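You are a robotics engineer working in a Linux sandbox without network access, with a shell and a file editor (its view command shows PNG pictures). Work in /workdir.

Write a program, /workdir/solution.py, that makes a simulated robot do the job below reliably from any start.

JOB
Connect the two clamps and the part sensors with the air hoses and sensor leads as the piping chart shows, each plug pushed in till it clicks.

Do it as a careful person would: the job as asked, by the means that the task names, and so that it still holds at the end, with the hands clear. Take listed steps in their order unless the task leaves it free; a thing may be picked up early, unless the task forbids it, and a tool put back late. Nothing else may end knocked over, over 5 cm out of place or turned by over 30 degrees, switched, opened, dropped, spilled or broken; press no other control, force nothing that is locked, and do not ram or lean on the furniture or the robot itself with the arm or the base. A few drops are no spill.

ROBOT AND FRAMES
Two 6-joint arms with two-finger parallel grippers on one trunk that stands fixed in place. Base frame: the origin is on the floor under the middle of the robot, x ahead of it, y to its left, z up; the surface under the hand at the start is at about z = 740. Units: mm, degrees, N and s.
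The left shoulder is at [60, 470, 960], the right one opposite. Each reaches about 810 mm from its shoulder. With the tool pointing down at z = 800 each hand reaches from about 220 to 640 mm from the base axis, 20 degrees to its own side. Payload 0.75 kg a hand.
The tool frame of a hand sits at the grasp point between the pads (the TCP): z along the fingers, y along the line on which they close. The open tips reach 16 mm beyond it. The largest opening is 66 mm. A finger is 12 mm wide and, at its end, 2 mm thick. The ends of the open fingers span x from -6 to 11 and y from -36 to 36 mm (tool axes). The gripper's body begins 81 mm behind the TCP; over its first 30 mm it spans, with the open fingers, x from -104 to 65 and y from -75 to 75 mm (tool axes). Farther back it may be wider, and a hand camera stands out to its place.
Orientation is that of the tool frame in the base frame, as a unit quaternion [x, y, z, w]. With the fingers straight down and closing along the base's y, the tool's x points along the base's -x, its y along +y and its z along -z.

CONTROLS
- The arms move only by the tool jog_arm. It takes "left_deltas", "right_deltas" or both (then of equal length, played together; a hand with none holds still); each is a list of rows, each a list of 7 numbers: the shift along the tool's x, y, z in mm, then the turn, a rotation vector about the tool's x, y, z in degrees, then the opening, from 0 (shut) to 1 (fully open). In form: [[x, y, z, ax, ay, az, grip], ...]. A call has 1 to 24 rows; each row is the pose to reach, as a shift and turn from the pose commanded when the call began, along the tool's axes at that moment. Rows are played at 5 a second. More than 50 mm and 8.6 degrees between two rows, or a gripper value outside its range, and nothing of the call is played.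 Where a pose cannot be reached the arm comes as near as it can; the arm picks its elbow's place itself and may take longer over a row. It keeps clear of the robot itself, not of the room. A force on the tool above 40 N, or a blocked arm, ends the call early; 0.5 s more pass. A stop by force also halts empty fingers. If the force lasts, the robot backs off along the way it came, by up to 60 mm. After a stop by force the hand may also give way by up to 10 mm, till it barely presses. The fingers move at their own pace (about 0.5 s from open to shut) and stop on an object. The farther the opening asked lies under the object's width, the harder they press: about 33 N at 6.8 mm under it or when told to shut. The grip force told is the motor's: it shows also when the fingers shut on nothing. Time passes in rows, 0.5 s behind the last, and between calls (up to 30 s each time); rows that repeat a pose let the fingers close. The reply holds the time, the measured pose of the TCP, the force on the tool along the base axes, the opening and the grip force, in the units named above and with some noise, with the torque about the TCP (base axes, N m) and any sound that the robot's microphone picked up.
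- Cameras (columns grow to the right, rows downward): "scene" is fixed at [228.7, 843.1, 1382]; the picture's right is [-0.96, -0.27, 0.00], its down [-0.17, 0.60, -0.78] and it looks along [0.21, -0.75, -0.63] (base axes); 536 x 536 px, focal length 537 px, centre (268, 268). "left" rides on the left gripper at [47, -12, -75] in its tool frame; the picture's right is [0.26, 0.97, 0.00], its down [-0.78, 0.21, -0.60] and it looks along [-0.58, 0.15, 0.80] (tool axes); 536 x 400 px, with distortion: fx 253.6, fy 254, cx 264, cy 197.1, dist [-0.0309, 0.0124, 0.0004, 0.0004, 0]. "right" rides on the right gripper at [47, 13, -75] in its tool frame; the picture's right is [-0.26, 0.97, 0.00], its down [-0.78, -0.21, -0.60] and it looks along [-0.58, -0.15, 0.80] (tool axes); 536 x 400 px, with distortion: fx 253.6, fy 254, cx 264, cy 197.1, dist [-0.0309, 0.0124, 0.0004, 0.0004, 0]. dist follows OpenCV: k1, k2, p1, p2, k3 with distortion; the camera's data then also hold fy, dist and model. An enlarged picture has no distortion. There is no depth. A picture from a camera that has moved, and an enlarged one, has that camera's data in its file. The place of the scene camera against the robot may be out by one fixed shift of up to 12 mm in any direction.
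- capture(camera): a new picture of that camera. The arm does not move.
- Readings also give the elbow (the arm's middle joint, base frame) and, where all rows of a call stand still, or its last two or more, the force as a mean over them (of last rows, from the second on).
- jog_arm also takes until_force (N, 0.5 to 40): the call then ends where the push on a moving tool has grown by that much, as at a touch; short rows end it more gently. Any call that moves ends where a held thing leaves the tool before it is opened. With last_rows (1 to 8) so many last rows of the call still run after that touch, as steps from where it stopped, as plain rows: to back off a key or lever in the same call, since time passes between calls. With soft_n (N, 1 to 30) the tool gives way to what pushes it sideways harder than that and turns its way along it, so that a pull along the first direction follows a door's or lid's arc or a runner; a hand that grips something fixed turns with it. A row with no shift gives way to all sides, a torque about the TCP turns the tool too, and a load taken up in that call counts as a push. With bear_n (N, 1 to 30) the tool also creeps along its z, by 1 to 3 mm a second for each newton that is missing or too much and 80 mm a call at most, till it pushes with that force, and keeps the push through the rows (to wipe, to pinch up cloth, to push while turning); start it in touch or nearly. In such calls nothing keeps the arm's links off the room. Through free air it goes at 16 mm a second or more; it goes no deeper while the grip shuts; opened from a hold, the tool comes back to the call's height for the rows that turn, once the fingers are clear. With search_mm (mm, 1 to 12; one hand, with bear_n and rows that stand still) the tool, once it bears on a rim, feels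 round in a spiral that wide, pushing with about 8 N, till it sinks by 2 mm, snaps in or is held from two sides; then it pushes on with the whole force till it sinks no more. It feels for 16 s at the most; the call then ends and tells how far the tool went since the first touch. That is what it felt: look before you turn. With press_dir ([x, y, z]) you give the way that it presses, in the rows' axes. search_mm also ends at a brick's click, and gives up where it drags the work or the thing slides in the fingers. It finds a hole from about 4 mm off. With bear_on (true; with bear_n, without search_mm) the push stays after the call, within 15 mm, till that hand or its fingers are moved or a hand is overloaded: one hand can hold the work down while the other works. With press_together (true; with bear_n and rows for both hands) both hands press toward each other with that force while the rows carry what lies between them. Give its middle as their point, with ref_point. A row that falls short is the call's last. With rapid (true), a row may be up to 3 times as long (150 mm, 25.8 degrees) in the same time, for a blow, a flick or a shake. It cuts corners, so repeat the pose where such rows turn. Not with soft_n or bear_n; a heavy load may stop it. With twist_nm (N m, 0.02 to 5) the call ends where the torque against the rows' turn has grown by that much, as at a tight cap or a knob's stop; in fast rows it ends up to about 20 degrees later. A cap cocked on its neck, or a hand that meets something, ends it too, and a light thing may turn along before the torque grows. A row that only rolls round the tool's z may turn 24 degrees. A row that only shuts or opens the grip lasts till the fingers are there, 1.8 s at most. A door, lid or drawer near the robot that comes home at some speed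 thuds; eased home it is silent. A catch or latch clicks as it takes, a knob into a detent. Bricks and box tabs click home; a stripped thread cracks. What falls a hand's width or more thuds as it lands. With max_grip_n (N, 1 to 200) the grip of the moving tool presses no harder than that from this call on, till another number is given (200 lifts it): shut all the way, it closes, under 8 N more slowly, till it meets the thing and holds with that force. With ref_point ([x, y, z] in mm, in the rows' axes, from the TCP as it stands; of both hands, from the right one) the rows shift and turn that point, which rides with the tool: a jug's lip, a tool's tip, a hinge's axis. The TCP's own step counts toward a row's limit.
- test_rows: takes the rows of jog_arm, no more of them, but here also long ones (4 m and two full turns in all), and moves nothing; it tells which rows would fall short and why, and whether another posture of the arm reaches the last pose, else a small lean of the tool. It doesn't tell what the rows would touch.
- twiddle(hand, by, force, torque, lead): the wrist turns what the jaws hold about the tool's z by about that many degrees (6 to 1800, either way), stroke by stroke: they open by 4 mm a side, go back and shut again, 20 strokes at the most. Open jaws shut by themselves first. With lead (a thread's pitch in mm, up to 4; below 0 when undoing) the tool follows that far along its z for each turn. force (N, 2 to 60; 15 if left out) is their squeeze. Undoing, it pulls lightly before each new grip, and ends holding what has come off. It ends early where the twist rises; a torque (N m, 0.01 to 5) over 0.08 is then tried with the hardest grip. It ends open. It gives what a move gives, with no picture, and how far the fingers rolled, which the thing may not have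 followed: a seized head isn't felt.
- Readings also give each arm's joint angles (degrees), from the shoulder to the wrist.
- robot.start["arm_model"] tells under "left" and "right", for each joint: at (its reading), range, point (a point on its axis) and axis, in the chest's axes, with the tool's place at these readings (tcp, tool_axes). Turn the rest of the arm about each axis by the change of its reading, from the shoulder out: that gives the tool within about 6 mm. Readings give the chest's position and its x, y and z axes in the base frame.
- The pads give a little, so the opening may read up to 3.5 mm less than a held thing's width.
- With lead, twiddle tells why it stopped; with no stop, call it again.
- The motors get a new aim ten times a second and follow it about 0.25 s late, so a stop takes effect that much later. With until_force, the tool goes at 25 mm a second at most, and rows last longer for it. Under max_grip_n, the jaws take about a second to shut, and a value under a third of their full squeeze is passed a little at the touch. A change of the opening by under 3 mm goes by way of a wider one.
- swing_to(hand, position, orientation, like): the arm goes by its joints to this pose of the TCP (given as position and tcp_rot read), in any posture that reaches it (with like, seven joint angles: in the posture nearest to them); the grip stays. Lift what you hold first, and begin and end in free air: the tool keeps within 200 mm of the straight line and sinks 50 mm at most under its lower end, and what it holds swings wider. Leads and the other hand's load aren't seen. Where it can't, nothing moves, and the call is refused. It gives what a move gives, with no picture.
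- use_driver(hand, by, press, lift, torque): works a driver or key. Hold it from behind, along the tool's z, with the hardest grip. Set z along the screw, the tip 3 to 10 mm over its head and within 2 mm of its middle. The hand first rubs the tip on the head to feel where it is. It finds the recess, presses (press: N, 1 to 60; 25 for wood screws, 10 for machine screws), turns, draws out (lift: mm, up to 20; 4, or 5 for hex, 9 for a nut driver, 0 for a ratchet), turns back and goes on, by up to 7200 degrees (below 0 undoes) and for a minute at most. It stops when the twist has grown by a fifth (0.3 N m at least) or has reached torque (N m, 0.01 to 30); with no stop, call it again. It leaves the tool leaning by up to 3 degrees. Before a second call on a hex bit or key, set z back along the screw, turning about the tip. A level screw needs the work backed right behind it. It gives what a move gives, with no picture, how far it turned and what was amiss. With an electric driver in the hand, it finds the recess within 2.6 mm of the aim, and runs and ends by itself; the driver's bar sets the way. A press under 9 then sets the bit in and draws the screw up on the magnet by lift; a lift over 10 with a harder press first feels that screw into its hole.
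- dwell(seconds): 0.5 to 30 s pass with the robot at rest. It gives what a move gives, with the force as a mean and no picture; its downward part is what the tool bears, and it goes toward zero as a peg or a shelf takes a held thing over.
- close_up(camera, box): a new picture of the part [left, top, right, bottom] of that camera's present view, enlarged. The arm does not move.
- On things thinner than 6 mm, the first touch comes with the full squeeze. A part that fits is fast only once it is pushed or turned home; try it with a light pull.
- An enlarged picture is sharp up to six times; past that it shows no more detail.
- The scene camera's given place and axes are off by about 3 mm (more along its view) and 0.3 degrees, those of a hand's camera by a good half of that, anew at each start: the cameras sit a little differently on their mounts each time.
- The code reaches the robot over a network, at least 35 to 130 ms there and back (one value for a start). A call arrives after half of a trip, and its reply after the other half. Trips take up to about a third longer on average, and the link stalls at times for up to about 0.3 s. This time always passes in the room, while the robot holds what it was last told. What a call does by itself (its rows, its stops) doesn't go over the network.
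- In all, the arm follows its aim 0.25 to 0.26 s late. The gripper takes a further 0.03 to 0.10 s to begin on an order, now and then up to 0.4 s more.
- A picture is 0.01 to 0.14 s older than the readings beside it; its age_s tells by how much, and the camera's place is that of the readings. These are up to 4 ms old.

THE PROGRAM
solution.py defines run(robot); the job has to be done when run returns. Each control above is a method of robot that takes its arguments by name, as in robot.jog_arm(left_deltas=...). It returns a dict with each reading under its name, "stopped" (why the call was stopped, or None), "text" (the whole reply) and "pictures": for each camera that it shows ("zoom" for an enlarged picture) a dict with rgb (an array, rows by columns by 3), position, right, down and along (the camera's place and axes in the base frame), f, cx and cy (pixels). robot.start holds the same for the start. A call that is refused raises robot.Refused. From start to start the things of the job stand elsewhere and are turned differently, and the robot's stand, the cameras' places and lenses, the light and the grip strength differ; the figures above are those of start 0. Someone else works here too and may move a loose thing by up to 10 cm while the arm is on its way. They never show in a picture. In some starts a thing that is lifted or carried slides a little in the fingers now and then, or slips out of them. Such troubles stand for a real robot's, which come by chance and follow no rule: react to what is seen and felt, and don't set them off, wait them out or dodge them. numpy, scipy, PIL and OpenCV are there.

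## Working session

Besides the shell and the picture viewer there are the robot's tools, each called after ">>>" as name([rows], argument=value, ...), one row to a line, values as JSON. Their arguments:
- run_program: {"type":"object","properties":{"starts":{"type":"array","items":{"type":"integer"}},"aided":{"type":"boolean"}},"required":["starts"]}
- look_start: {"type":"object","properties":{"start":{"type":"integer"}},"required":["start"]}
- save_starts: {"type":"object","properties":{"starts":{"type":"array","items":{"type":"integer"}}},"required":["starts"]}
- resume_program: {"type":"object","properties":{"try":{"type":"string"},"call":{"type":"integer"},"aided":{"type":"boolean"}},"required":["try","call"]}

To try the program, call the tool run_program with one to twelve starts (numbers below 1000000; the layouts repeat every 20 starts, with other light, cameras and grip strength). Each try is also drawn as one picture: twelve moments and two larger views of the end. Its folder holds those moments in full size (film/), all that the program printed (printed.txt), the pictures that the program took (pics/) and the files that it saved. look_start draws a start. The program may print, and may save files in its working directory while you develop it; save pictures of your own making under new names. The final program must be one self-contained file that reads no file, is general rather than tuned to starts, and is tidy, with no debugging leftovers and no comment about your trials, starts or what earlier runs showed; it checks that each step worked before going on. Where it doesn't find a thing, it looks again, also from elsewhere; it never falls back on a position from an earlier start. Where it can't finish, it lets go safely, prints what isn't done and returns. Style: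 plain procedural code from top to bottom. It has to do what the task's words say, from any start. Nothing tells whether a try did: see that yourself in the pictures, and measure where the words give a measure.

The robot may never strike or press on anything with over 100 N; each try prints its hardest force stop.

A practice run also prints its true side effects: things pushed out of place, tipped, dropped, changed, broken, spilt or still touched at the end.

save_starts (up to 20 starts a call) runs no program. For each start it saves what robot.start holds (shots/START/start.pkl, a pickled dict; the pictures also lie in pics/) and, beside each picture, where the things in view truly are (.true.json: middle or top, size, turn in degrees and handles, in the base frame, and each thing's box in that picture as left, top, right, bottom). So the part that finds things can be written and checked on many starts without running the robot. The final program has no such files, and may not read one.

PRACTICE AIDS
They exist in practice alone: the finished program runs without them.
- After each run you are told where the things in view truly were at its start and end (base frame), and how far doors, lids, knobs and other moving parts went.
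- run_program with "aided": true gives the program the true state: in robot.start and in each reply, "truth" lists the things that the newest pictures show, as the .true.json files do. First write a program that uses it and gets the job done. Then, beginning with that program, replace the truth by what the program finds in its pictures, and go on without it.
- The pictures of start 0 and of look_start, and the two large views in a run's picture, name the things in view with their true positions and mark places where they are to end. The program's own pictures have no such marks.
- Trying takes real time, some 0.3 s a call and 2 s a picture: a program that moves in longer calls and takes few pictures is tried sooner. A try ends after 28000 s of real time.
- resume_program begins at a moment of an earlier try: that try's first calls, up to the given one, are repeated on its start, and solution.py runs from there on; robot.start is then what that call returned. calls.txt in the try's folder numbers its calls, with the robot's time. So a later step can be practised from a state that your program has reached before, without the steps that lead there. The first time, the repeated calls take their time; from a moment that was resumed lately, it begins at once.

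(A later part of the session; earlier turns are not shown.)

View /workdir/tmp/a.png

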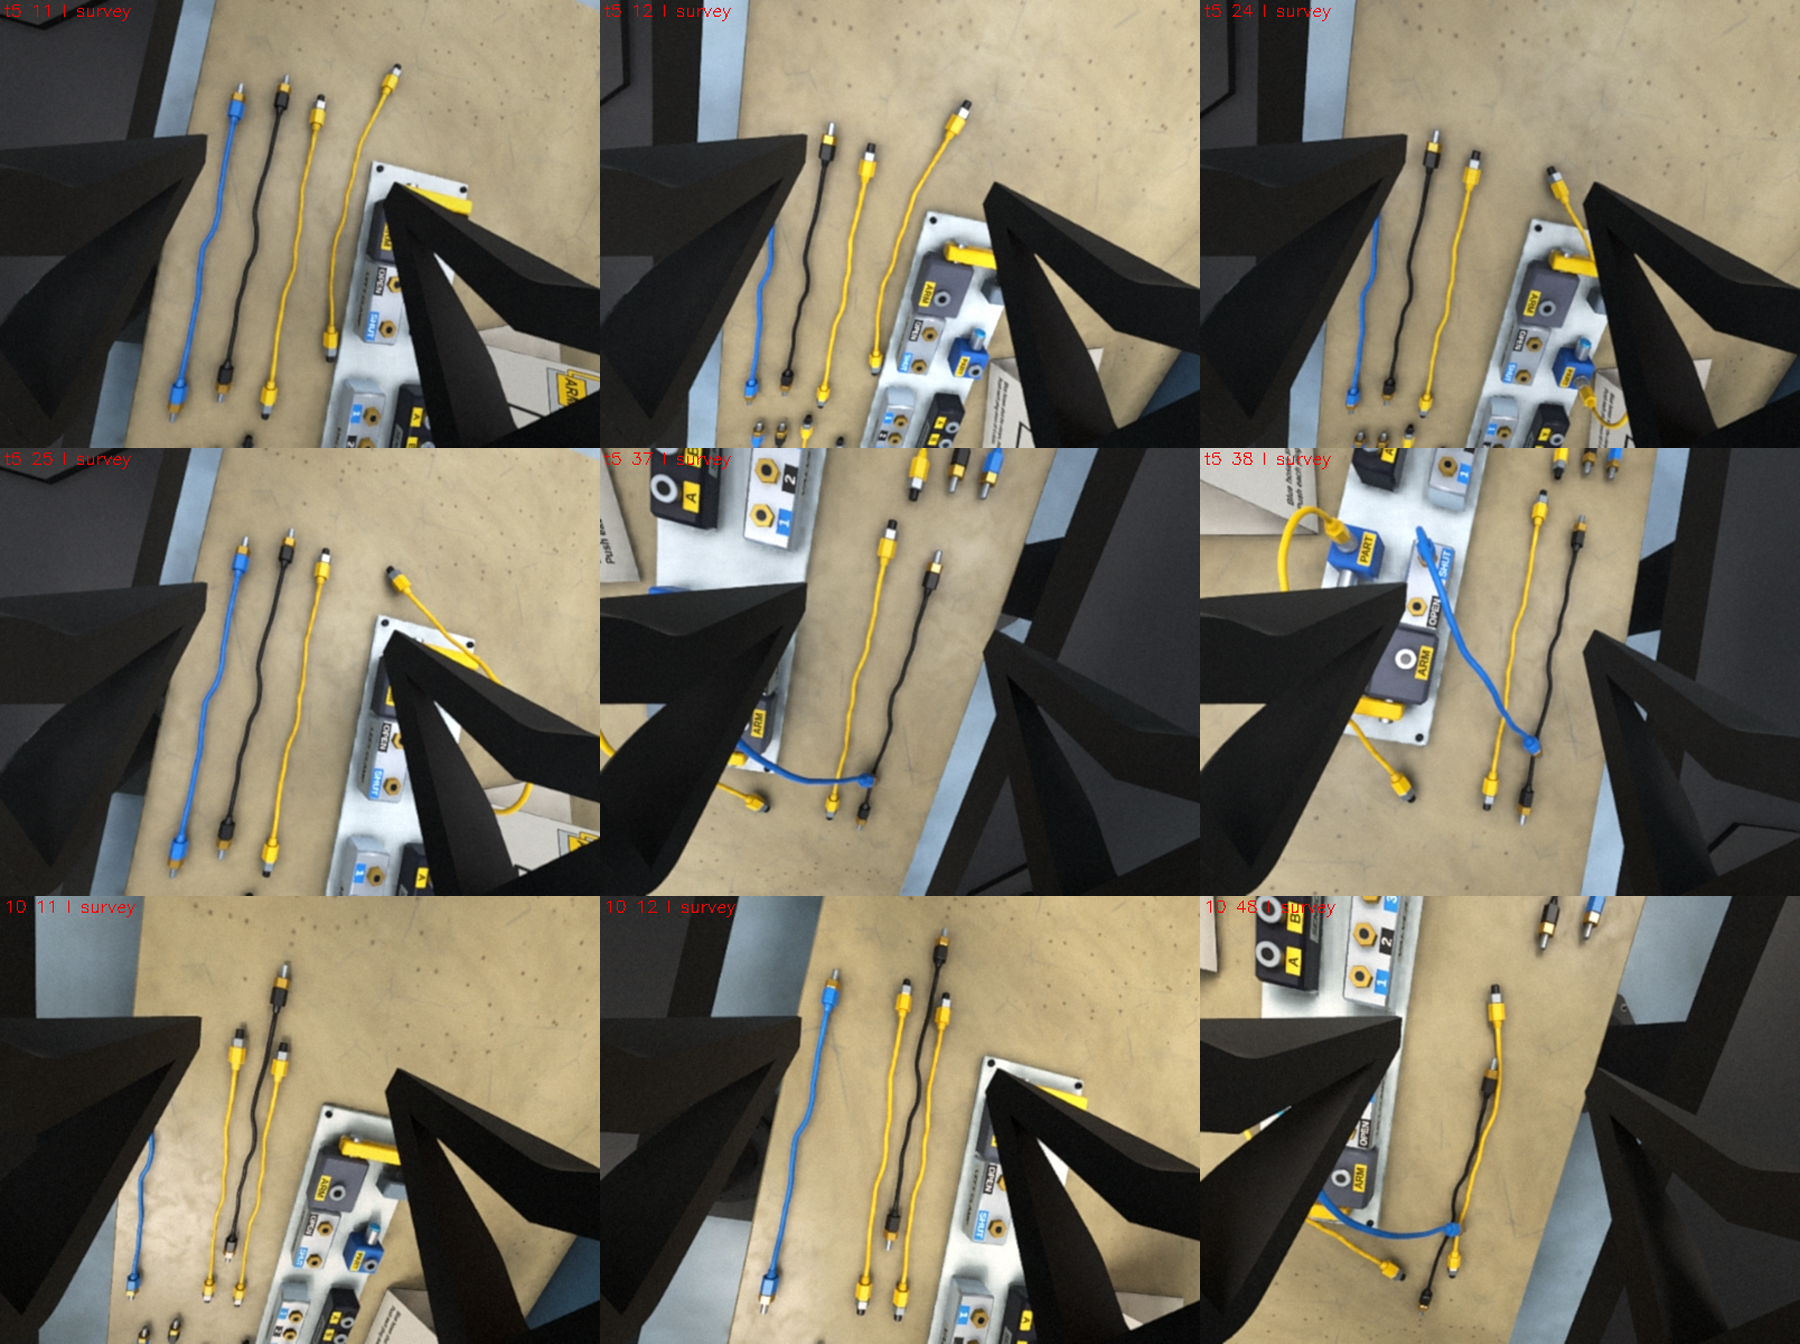

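```bash
cd /workdir && ls dev dev/src tmp | head -100 && wc -l dev/src/*.py && cat dev/src/10_head.py dev/src/20_arm.py
```

```text
dev:
__pycache__
aided012.py
ba.py
ba2.py
ba3.py
bot.py
build.py
cal1.py
cal2.py
cal3.py
dbg.py
dims.py
dims2.py
dims3.py
exp015.py
exp016.py
fake.py
fric.py
kin.py
main.py
plan009.py
plate.py
reach.py
rect.py
src

dev/src:
10_head.py
20_arm.py
30_view.py
40_plate.py
50_travel.py
55_shapes.py
60_plugs.py
70_handle.py
90_run.py

tmp:
a.png
b.png
cal009.pkl
cal010.pkl
charts.py
dims_hose.pkl
dims_sensor.pkl
dry
mont.py
pk.py
plan009.pkl
plugfits.pkl
poses004.pkl
scenes0.png
scenes12.png
scenes18.png
scenes6.png
t1.py
t2.py
t3.py
t4.py
t5.py
v.py
   99 dev/src/10_head.py
  171 dev/src/20_arm.py
  104 dev/src/30_view.py
  156 dev/src/40_plate.py
  159 dev/src/50_travel.py
  152 dev/src/55_shapes.py
    1 dev/src/60_plugs.py
  137 dev/src/70_handle.py
   13 dev/src/90_run.py
  992 total
"""Pipes the clamp test plate: finds each line, takes its plugs one by one and clicks them into their sockets."""
from types import SimpleNamespace

import cv2
import numpy as np
from scipy.spatial.transform import Rotation

X, Y, Z = np.eye(3)
TABLE = 740.0
SIDES = {"left": 1, "right": -1}

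# The piping chart: side of the plate, colour of the line, socket at the device, socket at the middle block.
CHART = [
    ("left", "yellow", "left PART", "B"), ("right", "yellow", "right PART", "C"),
    ("left", "yellow", "left ARM", "A"), ("right", "yellow", "right ARM", "D"),
    ("left", "blue", "left SHUT", "1"), ("right", "blue", "right SHUT", "3"),
    ("left", "black", "left OPEN", "2"), ("right", "black", "right OPEN", "4"),
]

# The plate in its own frame: x away from the robot, y to the left, z up from the table.
SOCKET_TOP, LABEL_TOP = 52.0, 44.85
SOCKETS = {
    "1": (-40, 54), "2": (-40, 18), "3": (-40, -18), "4": (-40, -54),
    "A": (40, 54), "B": (40, 18), "C": (40, -18), "D": (40, -54),
    "left SHUT": (-40, 157), "left OPEN": (-40, 210), "left ARM": (-40, 265), "left PART": (40, 162),
    "right SHUT": (-40, -157), "right OPEN": (-40, -210), "right ARM": (-40, -265), "right PART": (40, -162),
}
SOCKET_COLOUR = {socket: line[1] for line in CHART for socket in line[2:]}
BLOCKS = [  # x from, x to, |y| from, |y| to, top
    (-75, 75, 0, 360, 7), (-68, -22, 0, 76, 46), (12, 58, 0, 76, 46), (-68, -22, 136, 231, 46),
    (-68, -10, 231, 305, 46), (-50, 55, 307, 325, 50), (22, 58, 262, 307, 46), (12, 58, 141, 208, 46),
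    (120, 300, 0, 450, 220),
]
STAND = (-300, 185, -900, 900, 833)


class Trouble(Exception):
    """A step did not work."""


# ---------------------------------------------------------------- geometry

def length(v):
    return np.linalg.norm(v, axis=-1)


def unit(v):
    return v / (length(v)[..., None] + 1e-12)


def turn(vector):
    vector = np.asarray(vector, float)
    return Rotation.from_rotvec(vector.reshape(-1, 3)).as_matrix().reshape(vector.shape + (3,))


def turn_vector(matrix):
    return Rotation.from_matrix(matrix.reshape(-1, 3, 3)).as_rotvec().reshape(matrix.shape[:-1])


def pose(rotation, position):
    frame = np.zeros(np.broadcast_shapes(np.shape(rotation)[:-2], np.shape(position)[:-1]) + (4, 4))
    frame[..., :3, :3], frame[..., :3, 3], frame[..., 3, 3] = rotation, position, 1
    return frame


def shifted(frame, shift):
    return pose(frame[..., :3, :3], frame[..., :3, 3] + shift)


def inverse(frame):
    return np.linalg.inv(frame)


def apply(frame, points):
    return points @ frame[:3, :3].T + frame[:3, 3]


def twist(frame):
    return np.concatenate([turn_vector(frame[..., :3, :3]), frame[..., :3, 3]], -1)


def untwist(vector):
    return pose(turn(vector[..., :3]), vector[..., 3:])


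def across(axis):
    """Two unit vectors square to the axis and to each other; the first is the upper one."""
    level = unit(np.cross(axis, Z + 1e-3 * X))
    return np.cross(level, axis), level


def attitude(heading, lean):
    """The tool pointing down, leant by so many degrees towards a heading."""
    return turn(np.radians(heading) * Z) @ turn(np.radians(180 - lean) * Y)


def median(values):
    return float(np.median(values)) if np.size(values) else 0.0


# ---------------------------------------------------------------- arms

JOINTS = [0, 1, 3, 4, 5, 6]
AXES = np.array([Z, Y, Y, Z, Y, Z])
LINKS = np.array([[0, 0, 0], [59.55, 0, 300], [0, 0, 300], [0, 0, 0], [0, 0, 0], [0, 0, 199.7]])
PLAY = np.radians([0.24, 0.55, 0.38, 0.2, 0.15, 0.3])  # about how far friction lets each joint trail its command
FULL_OPENING = 66.0


def new_arm(start, name):
    """An arm's state. Its errors are six joint offsets, four sags and the twist of the camera's mount.

    Its lags are how far each joint's command must lie from its reading to turn it back, and to turn it on.
    """
    model = start["arm_model"][name]
    signs = np.array([1, 1, 1, 1, 1, 1]) if model["axis"][0][2] > 0 else np.array([-1, 1, 1, -1, 1, -1])
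    return SimpleNamespace(
        name=name, signs=signs, shoulder=np.add(model["point"][1], start["chest position"]),
        limits=np.sort(np.radians(model["range"])[JOINTS] * signs[:, None]), errors=np.zeros(16),
        aim=None, lags=np.array([-PLAY, PLAY]), sides=np.zeros(6), opening=FULL_OPENING, gains=np.ones(3), calibrated=False)


def chain(arm, q):
    """The tool's pose, and a point on the axis of each joint with that axis."""
    turns = turn(q[..., None] * AXES)
    rotation, point = np.eye(3), arm.shoulder + 0 * q[..., :3]
    points, axes = [], []
    for joint in range(6):
        rotation = rotation @ turns[..., joint, :, :]
        points.append(point)
        axes.append(rotation @ AXES[joint])
        point = point + rotation @ LINKS[joint]
    return pose(rotation, point), np.stack(points, -2), np.stack(axes, -2)


def forward(arm, q):
    return chain(arm, q)[0]


def backward(arm, tool, branch):
    """Joint angles for tool poses with the wrist bent one way or the other, and the room left to the limits."""
    to_wrist = tool[..., :3, 3] - LINKS[5, 2] * tool[..., :3, 2] - arm.shoulder
    yaw = np.arctan2(to_wrist[..., 1], to_wrist[..., 0])
    reach, upper, fore = length(to_wrist), length(LINKS[1]), LINKS[2, 2]
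    slope = np.arccos(to_wrist[..., 2] / reach)
    rise = np.arccos(np.clip((upper ** 2 + reach ** 2 - fore ** 2) / (2 * upper * reach), -1, 1))
    fall = np.arccos(np.clip((fore ** 2 + reach ** 2 - upper ** 2) / (2 * fore * reach), -1, 1))
    shoulder, forearm = slope - rise - np.arctan2(LINKS[1, 0], LINKS[1, 2]), slope + fall
    wrist = np.swapaxes(turn(yaw[..., None] * Z) @ turn(forearm[..., None] * Y), -1, -2) @ tool[..., :3, :3]
    q = np.stack([yaw, shoulder, forearm - shoulder,
                  np.arctan2(branch * wrist[..., 1, 2], branch * wrist[..., 0, 2]),
                  branch * np.arccos(np.clip(wrist[..., 2, 2], -1, 1)),
                  np.arctan2(branch * wrist[..., 2, 1], -branch * wrist[..., 2, 0])], -1)
    room = np.degrees(np.minimum(q - arm.limits[:, 0], arm.limits[:, 1] - q)).min(-1)
    return q, np.minimum(room, (upper + fore - 4 - reach) / 2)


def polish(arm, q, goal, joints=6, rounds=3, damping=100):
    """Joint angles near q for the goal; with three joints, for its position alone."""
    q = q.copy()
    for _ in range(rounds):
        tool, points, axes = chain(arm, q)
        rates = np.concatenate([np.cross(axes, tool[..., None, :3, 3] - points), 200 * axes], -1)[..., :joints, :joints]
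        swing = turn_vector(goal[..., :3, :3] @ np.swapaxes(tool[..., :3, :3], -1, -2))
        miss = np.concatenate([goal[..., :3, 3] - tool[..., :3, 3], 200 * swing], -1)[..., :joints, None]
        change = np.linalg.solve(rates @ np.swapaxes(rates, -1, -2) + damping * np.eye(joints), rates @ miss)
        q[..., :joints] += np.clip(change[..., 0], -0.3, 0.3)
    return q


def joint_error(arm, q, errors):
    """How far the joints truly stand from their readings."""
    tool, points, axes = chain(arm, q)
    weight_at = tool[..., None, :3, 3] - 120 * tool[..., None, :3, 2]
    lever = (np.cross(weight_at - points, -Z) * axes).sum(-1) / 1000
    return errors[:6] + lever * np.r_[0, errors[6:10], 0]


def take_reply(cell, reply):
    """Keeps the newest readings: q is the joints as read, true_q and tool are the best guess of the truth."""
    cell.reply = reply
    for name, arm in cell.arms.items():
        read = pose(Rotation.from_quat(reply[name + "_tcp_rot"]).as_matrix(), reply[name + "_position"])
        arm.q = polish(arm, np.radians(reply[name + "_joint angles"])[JOINTS] * arm.signs, read, 6, 1, 2e4)
        arm.true_q = arm.q + joint_error(arm, arm.q, arm.errors)
        arm.tool = forward(arm, arm.true_q)
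        arm.width = reply[name + "_opening"]
        if arm.aim is None or length(arm.aim[:3, 3] - read[:3, 3]) > 60:
            arm.aim, arm.lags = read, arm.lags - arm.lags.mean(0)
    return reply


def jog(cell, arm, aims, **options):
    """One call of jog_arm through these commanded poses."""
    steps = twist(inverse(arm.aim) @ aims)
    rows = np.c_[steps[:, 3:], np.degrees(steps[:, :3]), np.full(len(steps), arm.opening / FULL_OPENING)]
    try:
        reply = cell.robot.jog_arm(**{arm.name + "_deltas": rows.tolist()}, **options)
    except cell.robot.Refused as refusal:
        raise Trouble(f"a move was refused: {refusal}")
    arm.aim = None if reply["stopped"] or options else aims[-1]
    return take_reply(cell, reply)


def set_opening(cell, arm, opening):
    arm.opening = opening
    jog(cell, arm, np.array([arm.aim] * 2))


def joint_path(arm, begin, end, count=40):
    """From one posture to another: the wrist's joints turn evenly while the TCP keeps to the straight line."""
    share = np.linspace(0, 1, count + 1)[1:, None]
    first, last = forward(arm, np.array([begin, end]))[:, :3, 3]
    path = polish(arm, begin + share * (end - begin), pose(np.eye(3), first + share * (last - first)), 3, 4)
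    return np.clip(path, arm.limits[:, 0], arm.limits[:, 1])


def follow(cell, arm, wanted, gain, free):
    """Plays rows that bring the joints' readings to those wanted; a move through free air teaches their lags."""
    middle, half = arm.lags.mean(0), (arm.lags[1] - arm.lags[0]) / 2
    sides = np.clip((polish(arm, arm.q, arm.aim, rounds=6) - arm.q - middle) / half, -1, 1)
    begin, orders = arm.q, []
    for change, q in zip(np.diff(np.vstack([begin, wanted]), axis=0), wanted):
        sides = np.clip(sides + gain * change / half, -1, 1)
        orders.append(q + middle + sides * half)
    aims = [arm.aim]
    for aim in forward(arm, np.array(orders)):
        step = twist(inverse(aims[-1]) @ aim)
        parts = int(max(length(step[3:]) / 49, np.degrees(length(step[:3])) / 8.4)) + 1
        aims += list(aims[-1] @ untwist(step * np.arange(1, parts + 1)[:, None] / parts))
    for first in range(1, len(aims), 24):
        reply = jog(cell, arm, np.array(aims[first:first + 24]))
        if reply["stopped"]:
            raise Trouble(f"the {arm.name} arm was stopped: {reply['stopped']}")
    turned = (np.abs(sides) == 1) & (np.abs(wanted - begin).max(0) > 0)
    if free:
        miss = np.clip(wanted[-1] - arm.q, -0.02, 0.02) * turned
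        widen = miss * (sides == -arm.sides) * (np.abs(wanted - begin).max() < 0.1) / 2
        half = np.clip(half + sides * widen, 0.4 * PLAY, 2 * PLAY)
        middle = np.clip(middle + miss - widen, -0.05, 0.05)
        arm.lags = np.array([middle - half, middle + half])
    arm.sides = np.where(turned, sides, arm.sides)


def drive(cell, arm, postures, pace=40.0, free=True):
    """Moves through the postures at so many mm a row, easing out at the end."""
    stops = [arm.true_q] + list(postures)
    path = np.vstack([stops[0]] + [joint_path(arm, a, b) for a, b in zip(stops, stops[1:])])
    steps = twist(inverse(forward(arm, path[:-1])) @ forward(arm, path[1:]))
    cost = np.maximum.reduce([length(steps[:, 3:]) / pace, np.degrees(length(steps[:, :3])) / 7,
                              np.degrees(np.abs(np.diff(path, axis=0))).max(1) / 14])
    done = np.r_[0, np.cumsum(cost + 1e-9)]
    brake = min(done[-1], 0.6)
    marks = np.r_[np.linspace(0, done[-1] - brake, int(np.ceil(done[-1] - brake)) + 1)[1:],
                  done[-1] - brake * np.array([0.45, 0.15, 0])]
    wanted = np.stack([np.interp(marks, done, joint) for joint in path.T], 1)
    follow(cell, arm, wanted - joint_error(arm, wanted, arm.errors), 6, free)


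def posture_for(arm, tool, near):
    """The posture for a tool pose that lies nearest to another one, or None."""
    options = [backward(arm, tool, branch) for branch in (1, -1)]
    options = [q for q, room in options if room > 0]
    return min(options, key=lambda q: np.abs(q - near).sum(), default=None)


def nudge(cell, arm, tool, pace=12.0, free=True):
    """A short straight move."""
    drive(cell, arm, [np.clip(polish(arm, arm.true_q, tool, rounds=8), *arm.limits.T)], pace, free)
```

```bash
cd /workdir && cat dev/src/30_view.py dev/src/40_plate.py dev/src/50_travel.py
```

```text
# ---------------------------------------------------------------- pictures

# Outlines of the fully open fingers in the left hand's picture, as slopes of the rays; the right one is mirrored.
FINGER_OUTLINES = [[(-1.2, -0.28), (-0.305, -0.335), (-0.295, -0.2), (-0.8, 0.73), (-1.0, 0.9), (-1.2, 0.9)],
                   [(0.34, -0.18), (1.2, 0.23), (1.2, 0.9), (0.45, 0.9), (0.27, -0.075)]]


def pixels(view, points):
    """Where points, given in the camera's frame, show in its picture."""
    slope = points[..., :2] / np.maximum(points[..., 2:], 5)
    square = np.minimum((slope ** 2).sum(-1, keepdims=True), 3)
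    return slope * (1 + view.bend[0] * square + view.bend[1] * square ** 2) * view.focal + view.centre


def project(view, points):
    return pixels(view, apply(inverse(view.pose), points))


def rays(view, spots):
    """Directions, in the base frame, of the rays through these pixels."""
    slope = bent = (spots - view.centre) / view.focal
    for _ in range(3):
        square = (slope ** 2).sum(-1, keepdims=True)
        slope = bent / (1 + view.bend[0] * square + view.bend[1] * square ** 2)
    return unit(np.concatenate([slope, np.ones_like(square)], -1)) @ view.pose[:3, :3].T


def sample(image, spots):
    """The image at these pixels, zero outside it."""
    flat = spots.reshape(-1, 2).astype(np.float32)
    count = len(flat)
    flat = np.pad(flat, ((0, 1024 - count % 1024), (0, 0))).reshape(-1, 1024, 2)
    values = cv2.remap(image, flat, None, cv2.INTER_LINEAR).reshape((-1,) + image.shape[2:])
    return values[:count].reshape(spots.shape[:-1] + image.shape[2:])


def blur(image, sigma):
    return cv2.GaussianBlur(image, (0, 0), sigma)


def camera_pose(arm, q, mount, errors):
    return forward(arm, q + joint_error(arm, q, errors)) @ mount @ untwist(errors[10:])


def take_view(cell, arm, box=None):
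    """A picture from the arm's camera, whole or enlarged, with the camera's pose and the part free of fingers."""
    if box is None:
        picture = take_reply(cell, {**cell.reply, **cell.robot.capture(camera=arm.name)})["pictures"][arm.name]
    else:
        picture = take_reply(cell, {**cell.reply, **cell.robot.close_up(camera=arm.name, box=box)})["pictures"]["zoom"]
    axes = Rotation.from_matrix(np.array([picture["right"], picture["down"], picture["along"]]).T).as_matrix()
    view = SimpleNamespace(
        arm=arm, q=arm.q, mount=inverse(forward(arm, arm.q)) @ pose(axes, picture["position"]),
        rgb=picture["rgb"].astype(np.float32), focal=np.array([picture["f"], picture.get("fy", picture["f"])]),
        centre=np.array([picture["cx"], picture["cy"]]) - 0.5, bend=picture.get("dist", np.zeros(2)))
    view.pose = camera_pose(arm, view.q, view.mount, arm.errors)
    view.free = np.zeros(view.rgb.shape[:2], np.float32)
    view.free[4:-4, 4:-4] = 1
    for outline in FINGER_OUTLINES if arm.width > FULL_OPENING - 5 else []:
        corners = pixels(view, 100 * np.c_[np.array(outline) * [SIDES[arm.name], 1], np.ones(len(outline))])
        cv2.fillPoly(view.free, [corners.round().astype(np.int32)], 0)
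    return view


def looking_at(arm, point, rotation, distance):
    """The tool pose from which the camera has the point in the middle of its picture."""
    side = SIDES[arm.name]
    camera, along = np.array([47, -12.6 * side, -75]), np.array([-0.576, 0.152 * side, 0.803])
    return pose(rotation, point - rotation @ (camera + distance * along))


def edge_rates(view, points, normals):
    """How points in the camera's frame move along normals in the picture, per twist of the points."""
    depth = np.maximum(points[:, 2], 5)
    rate = np.c_[normals, -(normals * points[:, :2]).sum(1) / depth] * (view.focal[0] / depth)[:, None]
    return np.c_[np.cross(points, rate), rate]


def edge_normals(view, points, tangents):
    spots = pixels(view, points)
    along = unit(pixels(view, points + 0.5 * tangents) - spots)
    return spots, np.c_[-along[:, 1], along[:, 0]]


def best_peaks(strength, offsets, reach, least, enough):
    """In each row, the offset of the strong peak nearest to the middle, and whether there is one."""
    before, middle, after = strength[:, :-2], strength[:, 1:-1], strength[:, 2:]
    worth = np.minimum(middle, enough) + 0.05 * middle
    worth = worth * ((middle >= before) & (middle > after) & (middle > least)) * np.exp(-0.5 * (offsets[1:-1] / reach) ** 2)
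    at = np.arange(len(strength)), worth.argmax(1)
    fraction = 0.5 * (before[at] - after[at]) / (before[at] - 2 * middle[at] + after[at] - 1e-9)
    return offsets[1:-1][at[1]] + np.clip(fraction, -1, 1), worth[at] > 0


def robust_step(rates, misses, weights, reach, prior, drift):
    """The step that best explains the misses, heeding less those that do not agree, and the misses' information."""
    step = np.zeros(len(prior))
    for scale in reach / np.array([2, 3, 4, 5]):
        trust = weights / (1 + ((misses - rates @ step) / scale) ** 2) ** 2 / max(scale, 1) ** 2
        information = rates.T @ (rates * trust[:, None])
        step = np.linalg.solve(information + prior, rates.T @ (trust * misses) - prior @ drift)
    return step, information


# ---------------------------------------------------------------- the plate, and the arms' errors against it

CHANNEL = {"yellow": 0, "blue": 1, "black": 2}
ERROR_SPREAD = np.r_[np.radians([3] * 6 + [1.5] * 4 + [0.25] * 3), [1.5] * 3]


def plate_edges():
    """Points on the rims of the labels and holes, the rims' directions there, and the channel that shows them."""
    points, outward, channels = [], [], []
    for name, (x, y) in SOCKETS.items():
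        colour = SOCKET_COLOUR[name]
        middle, half = np.array([x - 18.1, y, LABEL_TOP]), 10.8 if len(name) == 1 else 16.9
        for sign in (-1, 1):
            points += [middle + (6 * sign, half * share, 0) for share in np.linspace(-0.85, 0.85, 7)]
            points += [middle + (6 * share, half * sign, 0) for share in np.linspace(-0.7, 0.7, 4)]
            outward += [sign * X] * 7 + [sign * Y] * 4
        ring = turn(np.arange(12)[:, None] * np.pi / 6 * Z) @ X
        points += list((x, y, SOCKET_TOP) + ring * (5.18 if colour == "yellow" else 4.32))
        outward += list(ring)
        channels += [CHANNEL[colour]] * 22 + [CHANNEL["black"]] * 12
    return np.array(points), np.cross(Z, outward), np.array(channels)


PLATE_EDGES = plate_edges()


def contrast(view):
    """Yellowness, blueness and darkness, each against the brightness round about."""
    red, green, blue = cv2.split(blur(view.rgb * view.arm.gains.astype(np.float32), 0.7))
    bright = np.maximum(np.maximum(red, green), blue)
    return np.dstack([np.minimum(red, green) - blue, blue - red, -bright]) / (blur(bright, 12) + 25)[..., None]


def track_plate(view, maps, camera, reaches, spread):
    """Fits the camera's pose in the plate's frame to the rims; gives it, its information and the rims that fit."""
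    points, tangents, channels = PLATE_EDGES
    first = placed = inverse(camera)
    prior = np.diag(np.repeat(spread, 3) ** -2.0)
    for reach in reaches:
        seen = apply(placed, points)
        spots, normals = edge_normals(view, seen, tangents @ placed[:3, :3].T)
        offsets = np.arange(-reach - 2, reach + 3)
        profiles = sample(maps, spots[:, None] + offsets[:, None] * normals[:, None])[np.arange(len(seen)), :, channels]
        misses, found = best_peaks(profiles[:, :-2] - profiles[:, 2:], offsets[1:-1], reach, 0.1, 0.35)
        found &= (seen[:, 2] > 20) & (sample(view.free, spots) > 0.9)
        rates = edge_rates(view, seen, normals)
        step, information = robust_step(rates, misses, found, reach, prior, twist(placed @ inverse(first)))
        placed = untwist(step) @ placed
    return inverse(placed), information, int((found & (np.abs(misses - rates @ step) < 0.8)).sum())


def slide_plate(view, maps, camera, span):
    """The camera turned so that the plate's rims lie best on the picture, searched over so many pixels."""
    points, tangents, channels = PLATE_EDGES
    placed = inverse(camera)
    spots, normals = edge_normals(view, apply(placed, points), tangents @ placed[:3, :3].T)
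    shifts = np.mgrid[-span:span + 1:2, -span:span + 1:2].reshape(2, -1).T
    moved, soft, each = spots[:, None] + shifts, blur(maps, 1.5), np.arange(len(spots))
    rise = (sample(soft, moved - 2.5 * normals[:, None]) - sample(soft, moved + 2.5 * normals[:, None]))[each, :, channels]
    shift = shifts[(np.clip(rise, -0.3, 0.3) * sample(view.free, moved)).sum(0).argmax()]
    middle = np.average(spots, 0, sample(view.free, spots) + 1e-9)
    before, after = rays(view, np.array([middle, middle + shift])) @ view.pose[:3, :3]
    return camera @ pose(turn(np.cross(after, before)), np.zeros(3))


def search_plate(view, maps):
    """The likeliest poses of the camera in the plate's frame, from one picture with a poorly known pose."""
    marks = [(x - 18, y, CHANNEL[SOCKET_COLOUR[name]]) for name, (x, y) in SOCKETS.items()]
    marks += [(x, y, CHANNEL["black"]) for x, y in SOCKETS.values()] + [(45, 150, 1), (45, -150, 1)]
    marks = np.array(marks)
    spots = np.clip(blur(maps, 1.5) - blur(maps, 5), -0.25, 0.25) * cv2.erode(view.free, np.ones((7, 7)))[..., None]
    x, y = np.meshgrid(np.arange(270, 811, 3.0), np.arange(-660, 661, 3.0), indexing="ij")
    ground = np.dstack([x, y, np.full_like(x, TABLE + 47)])
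    rows, columns = len(x) - 80, len(x[0]) - 200
    found = []
    for tilt in np.radians(np.mgrid[-6:7:3, -6:7:3, :1].reshape(3, -1).T):
        camera = pose(turn(tilt) @ view.pose[:3, :3], view.pose[:3, 3])
        flat = sample(spots, pixels(view, apply(inverse(camera), ground)))
        for yaw in np.radians(np.arange(-20, 21, 2)):
            cells = (marks[:, :2] @ turn(yaw * Z)[:2, :2].T / 3).round().astype(int).clip([-40, -100], [40, 100]) + (40, 100)
            score = sum(flat[i:i + rows, j:j + columns, channel] for (i, j), channel in zip(cells, marks[:, 2]))
            i, j = np.unravel_index(score.argmax(), score.shape)
            found.append((score[i, j], inverse(pose(turn(yaw * Z), ground[i + 40, j + 100] - 47 * Z)) @ camera))
    return [camera for _, camera in sorted(found, key=lambda item: -item[0])[:10]]


def plate_pose(place):
    return pose(turn(place[3] * Z), place[:3])


def calibrate(cell):
    """Fits the plate's place and the errors of both arms to all the sightings of the plate."""
    arms = list(cell.arms.values())
    groups = [[np.array(column) for column in zip(*cell.sightings[arm.name])] for arm in arms]
    spread = np.r_[300, 300, 1.5, 1, ERROR_SPREAD, ERROR_SPREAD]
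    usual = np.r_[540, 0, TABLE, np.zeros(33)]

    def misses(guess):
        parts = []
        for arm, errors, group in zip(arms, guess[4:].reshape(2, 16), groups):
            if group:
                q, mount, seen, weight = group
                miss = twist(inverse(plate_pose(guess[:4]) @ seen) @ camera_pose(arm, q, mount, errors))
                parts.append((weight @ miss[..., None])[..., 0])
        return np.vstack(parts)

    guess = np.r_[cell.place, arms[0].errors, arms[1].errors]
    for scale in (1000, 10, 4, 4):
        miss = misses(guess)
        rates = np.array([(misses(guess + step) - miss).ravel() * 1e4 for step in np.diag(spread) * 1e-4])
        trust = np.repeat(1 / (1 + (length(miss) / scale) ** 2), 6)
        guess = guess - spread * np.linalg.solve((rates * trust) @ rates.T + np.eye(36),
                                                 (rates * trust) @ miss.ravel() + (guess - usual) / spread)
    cell.place, cell.plate = guess[:4], plate_pose(guess[:4])
    arms[0].errors, arms[1].errors = guess[4:].reshape(2, 16)
    take_reply(cell, cell.reply)


def sight_plate(cell, view):
    """Looks for the plate in a picture. Where it shows, learns from it and sets the picture's pose by it."""
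    arm, maps = view.arm, contrast(view)
    if not cell.sightings[arm.name]:
        guesses, reaches, spread = search_plate(view, maps), (8, 5, 3, 2, 2), (0.06, 20)
    elif not arm.calibrated:
        guesses = [slide_plate(view, maps, inverse(cell.plate) @ view.pose, 30)]
        reaches, spread = (8, 5, 3, 2, 2), (0.04, 12)
    else:
        guesses, reaches, spread = [inverse(cell.plate) @ view.pose], (9, 5, 3, 2, 2), (0.01, 3)
    fits = [track_plate(view, maps, guess, reaches, spread) for guess in guesses]
    camera, information, view.rims = max(fits, key=lambda fit: fit[2])
    if view.rims < (40 if arm.calibrated else 110):
        return False
    doubt = np.linalg.inv(information + 1e-6 * np.eye(6)) + np.diag(np.repeat([0.0025, 0.7], 3) ** 2)
    if not any(cell.sightings.values()):
        plate = view.pose @ inverse(camera)
        cell.place = np.r_[plate[:2, 3], TABLE, np.arctan2(plate[1, 0], plate[0, 0])]
    cell.sightings[arm.name].append((view.q, view.mount, camera, np.linalg.cholesky(np.linalg.inv(doubt)).T))
    calibrate(cell)
    view.pose = cell.plate @ camera
    return True


def balance_colours(cell, view):
    """Sets the camera's colour gains so that the table in front of the plate gets its usual colour."""
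    ground = np.mgrid[-260:-90:4, -450:450:4, :1].reshape(3, -1).T
    spots = project(view, apply(cell.plate, ground))
    colours = sample(view.rgb, spots)[sample(view.free, spots) > 0.9]
    if len(colours) > 300:
        gains = np.array([1.0, 0.95, 0.76]) / np.median(colours / (colours.sum(1, keepdims=True) + 1), 0)
        view.arm.gains = gains / gains[1]


def socket_point(cell, name):
    return apply(cell.plate, np.r_[SOCKETS[name], SOCKET_TOP])


# ---------------------------------------------------------------- keeping clear, and looking about

HIGH = 1000.0
FINGERTIP = [(-2, 0, 16), (8, 0, 16), (-2, 2, 16), (8, 2, 16)]
FINGER = [(x, y, z) for z, low, high, thick in ((0, -6, 11, 6), (-18, -15, 16, 12), (-36, -24, 21, 18), (-55, -33, 27, 24))
          for x in (low, high) for y in (0, thick)]
BODY = ([(x, y, z) for x in (-33, 27) for y in (0, 19, 38, 57, 75) for z in (-81, -112)]
        + [(x, y, z) for x, z in ((65, -72), (65, -92), (45, -60), (-104, -96), (-85, -90), (-60, -90), (-104, -125))
           for y in (0, 24)] + [(x, 35, z) for x in (-35, 35) for z in (-150, -200)])


def hand_points(opening):
    """Points on the outside of the hand, the eight on the fingertips first."""
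    half = np.vstack([np.array(FINGERTIP + FINGER) + opening / 2 * Y, BODY])
    return np.stack([half, half * [1, -1, 1]], 1).reshape(-1, 3)


def box_gap(points, boxes):
    x, y, z = (points[..., axis, None] for axis in range(3))
    x0, x1, y0, y1, top = np.array(boxes, float).T
    return np.maximum(np.maximum(np.maximum(x0 - x, x - x1), np.maximum(y0 - y, y - y1)), z - top).min(-1)


def free_space(cell, points):
    """Distance from points to the stand, the plate's blocks, the chart and the plugs that are in."""
    boxes = [(x0, x1, *sorted((side * y0, side * y1)), top) for x0, x1, y0, y1, top in BLOCKS for side in (1, -1)]
    for name, (x, y) in SOCKETS.items():
        boxes.append((x - 10, x + 10, y - 10, y + 10, 125 if name in cell.seated else SOCKET_TOP))
    return np.minimum(box_gap(apply(inverse(cell.plate), points), boxes), box_gap(points, [STAND]))


def clearance(cell, tools, opening):
    """How near the hand comes to fixed things at these poses. The fingertips may brush the table."""
    points = np.einsum("...ij,pj->...pi", tools[..., :3, :3], hand_points(opening)) + tools[..., None, :3, 3]
    height = points[..., 2] - cell.place[2]
    height[..., :24] += 10
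    return np.minimum(free_space(cell, points), height).min(-1)


def raised(arm, q, height):
    """The posture with the tool straight above where it is at q, at that height if it is not higher."""
    tool = forward(arm, q)
    for rise in np.linspace(0, max(0.0, height - tool[2, 3]), 5)[1:]:
        higher, room = backward(arm, shifted(tool, rise * Z), np.sign(q[4]))
        if room < 0 or np.abs(higher - q).max() > 0.7:
            higher = np.clip(polish(arm, q, shifted(tool, rise * Z), 3, 5), *arm.limits.T)
        q = higher
    return q


def travel(cell, arm, goal):
    """Takes the empty hand to a posture: up, across above the lines, and down."""
    for height in HIGH + np.array([-10, 30, 70, 110]):
        up, over = raised(arm, arm.true_q, height), raised(arm, goal, height)
        tools = forward(arm, joint_path(arm, up, over, 20))
        if (hand_points(arm.opening) @ tools[:, 2, :3].T + tools[:, 2, 3]).min() > HIGH - 45:
            break
    drive(cell, arm, [up, over, goal])
    if length(arm.tool[:3, 3] - forward(arm, goal)[:3, 3]) > 30:
        raise Trouble(f"the {arm.name} arm did not get to its place")


def park(cell, arm):
    """Puts the hand out of the way, high up at its own side."""
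    place = np.array([300, SIDES[arm.name] * 500, 1110])
    if length(arm.tool[:3, 3] - place) > 40:
        travel(cell, arm, backward(arm, pose(attitude(0, 0), place), 1)[0])


def make_way(cell, arm):
    for other in cell.arms.values():
        if other is not arm:
            park(cell, other)


def joint_travel(begin, end):
    """A measure of the effort of going from one posture to another, in radians."""
    return np.abs(end - begin).max(-1) + 0.3 * np.abs(end - begin).sum(-1) + 0.7 * (begin[..., 4] * end[..., 4] < 0)


def sight_lines(arm, tools, points):
    """For each tool pose and each point: the way from the camera to it, and how well it would show (0 to 1)."""
    cameras = tools @ arm.mount
    ways = points - cameras[:, None, :3, 3]
    seen = ways @ cameras[:, :3, :3]
    u, v = SIDES[arm.name] * seen[..., 0] / np.maximum(seen[..., 2], 1), seen[..., 1] / np.maximum(seen[..., 2], 1)
    free = (v < np.maximum(-0.36, -0.23 + 0.47 * (u - 0.34)) * (u > -0.28) - 0.36 * (u <= -0.28)) | (
        (u > -0.26 - 0.54 * np.maximum(v + 0.2, 0)) & (u < 0.24 + 0.18 * np.maximum(v, 0)))
    free &= (np.abs(u) < 0.98) & (np.abs(v) < 0.73)
    return unit(ways), free * np.minimum(1, 340 / length(ways)) ** 2


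def viewpoints(arm, points, leans):
    """Postures high over the points that the arm can take, with their sight lines."""
    middle = points.mean(0)
    places = np.mgrid[-240:181:60, -320:321:80, :1].reshape(3, -1).T + (middle[0], middle[1], HIGH)
    turns = np.array([attitude(heading, lean) for heading in range(-150, 151, 30) for lean in leans])
    tools = pose(turns[:, None], places[places[:, 0] > 200]).reshape(-1, 4, 4)
    q, room = backward(arm, tools, 1)
    usable = (room > 8) & (q[:, 4] > 0.25)
    return q[usable], *sight_lines(arm, tools[usable], points)


def view_from(cell, arm, q):
    make_way(cell, arm)
    arm.opening = FULL_OPENING
    travel(cell, arm, q)
    return take_view(cell, arm)


def survey(cell, points, count, earlier=()):
    """Takes pictures from above, chosen so that each of the points shows from two places at least."""
    choices = [(arm, *viewpoints(arm, points, (-38, -20, 0))) for arm in cell.arms.values()]
    views = list(earlier)
    for _ in range(count):
        offers = []
        for arm, q, ways, shows in choices:
            worth, cover = shows.copy(), np.zeros(len(points))
            for view in views:
                seen = sample(view.free, project(view, points)) > 0.9
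                parallax = length(np.cross(ways, unit(points - view.pose[:3, 3])))
                worth *= np.where(seen, np.minimum(1, parallax / 0.3), 1)
                cover += seen
            worth = (worth * np.where(cover < 2, 1, 0.3)).mean(1) - 0.03 * joint_travel(arm.true_q, q)
            if len(q):
                offers.append((worth.max() - 0.15 * (bool(views) and views[-1].arm is not arm), arm, q[worth.argmax()]))
        views.append(view_from(cell, *max(offers, key=lambda offer: offer[0])[1:]))
        sight_plate(cell, views[-1])
    return views


def learn_arm(cell, arm):
    """Finds the plate with this arm's camera and learns the arm's errors from views of it in varied postures."""
    labels = np.array([(x - 10, y, LABEL_TOP) for x, y in SOCKETS.values()])
    tried = []
    for _ in range(10):
        q, _, shows = viewpoints(arm, apply(cell.plate, labels), (-38, -15, 10))
        worth = np.minimum(shows.mean(1) / (0.45 if cell.sightings[arm.name] else 1), 1)
        for earlier in tried:
            worth = worth * np.minimum(1, 0.1 + length(q - earlier) / 1.8)
        tried.append(q[(worth - 0.03 * joint_travel(arm.true_q, q)).argmax()])
        view = view_from(cell, arm, tried[-1])
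        if sight_plate(cell, view):
            balance_colours(cell, view)
        if len(cell.sightings[arm.name]) == 5:
            break
    if len(cell.sightings[arm.name]) < 3:
        raise Trouble(f"the {arm.name} camera sees too little of the plate")
    arm.calibrated = True


def close_view(cell, arm, point, size):
    """An enlarged picture of so many mm round a point."""
    seen = apply(inverse(arm.tool @ arm.mount), point)
    half = float(np.clip(arm.focal * size / 2 / seen[2], 45, 200))
    u, v = np.clip(arm.focal * seen[:2] / seen[2] + arm.centre, half, (536 - half, 400 - half))
    return take_view(cell, arm, [float(u - half), float(v - half), float(u + half), float(v + half)])
```

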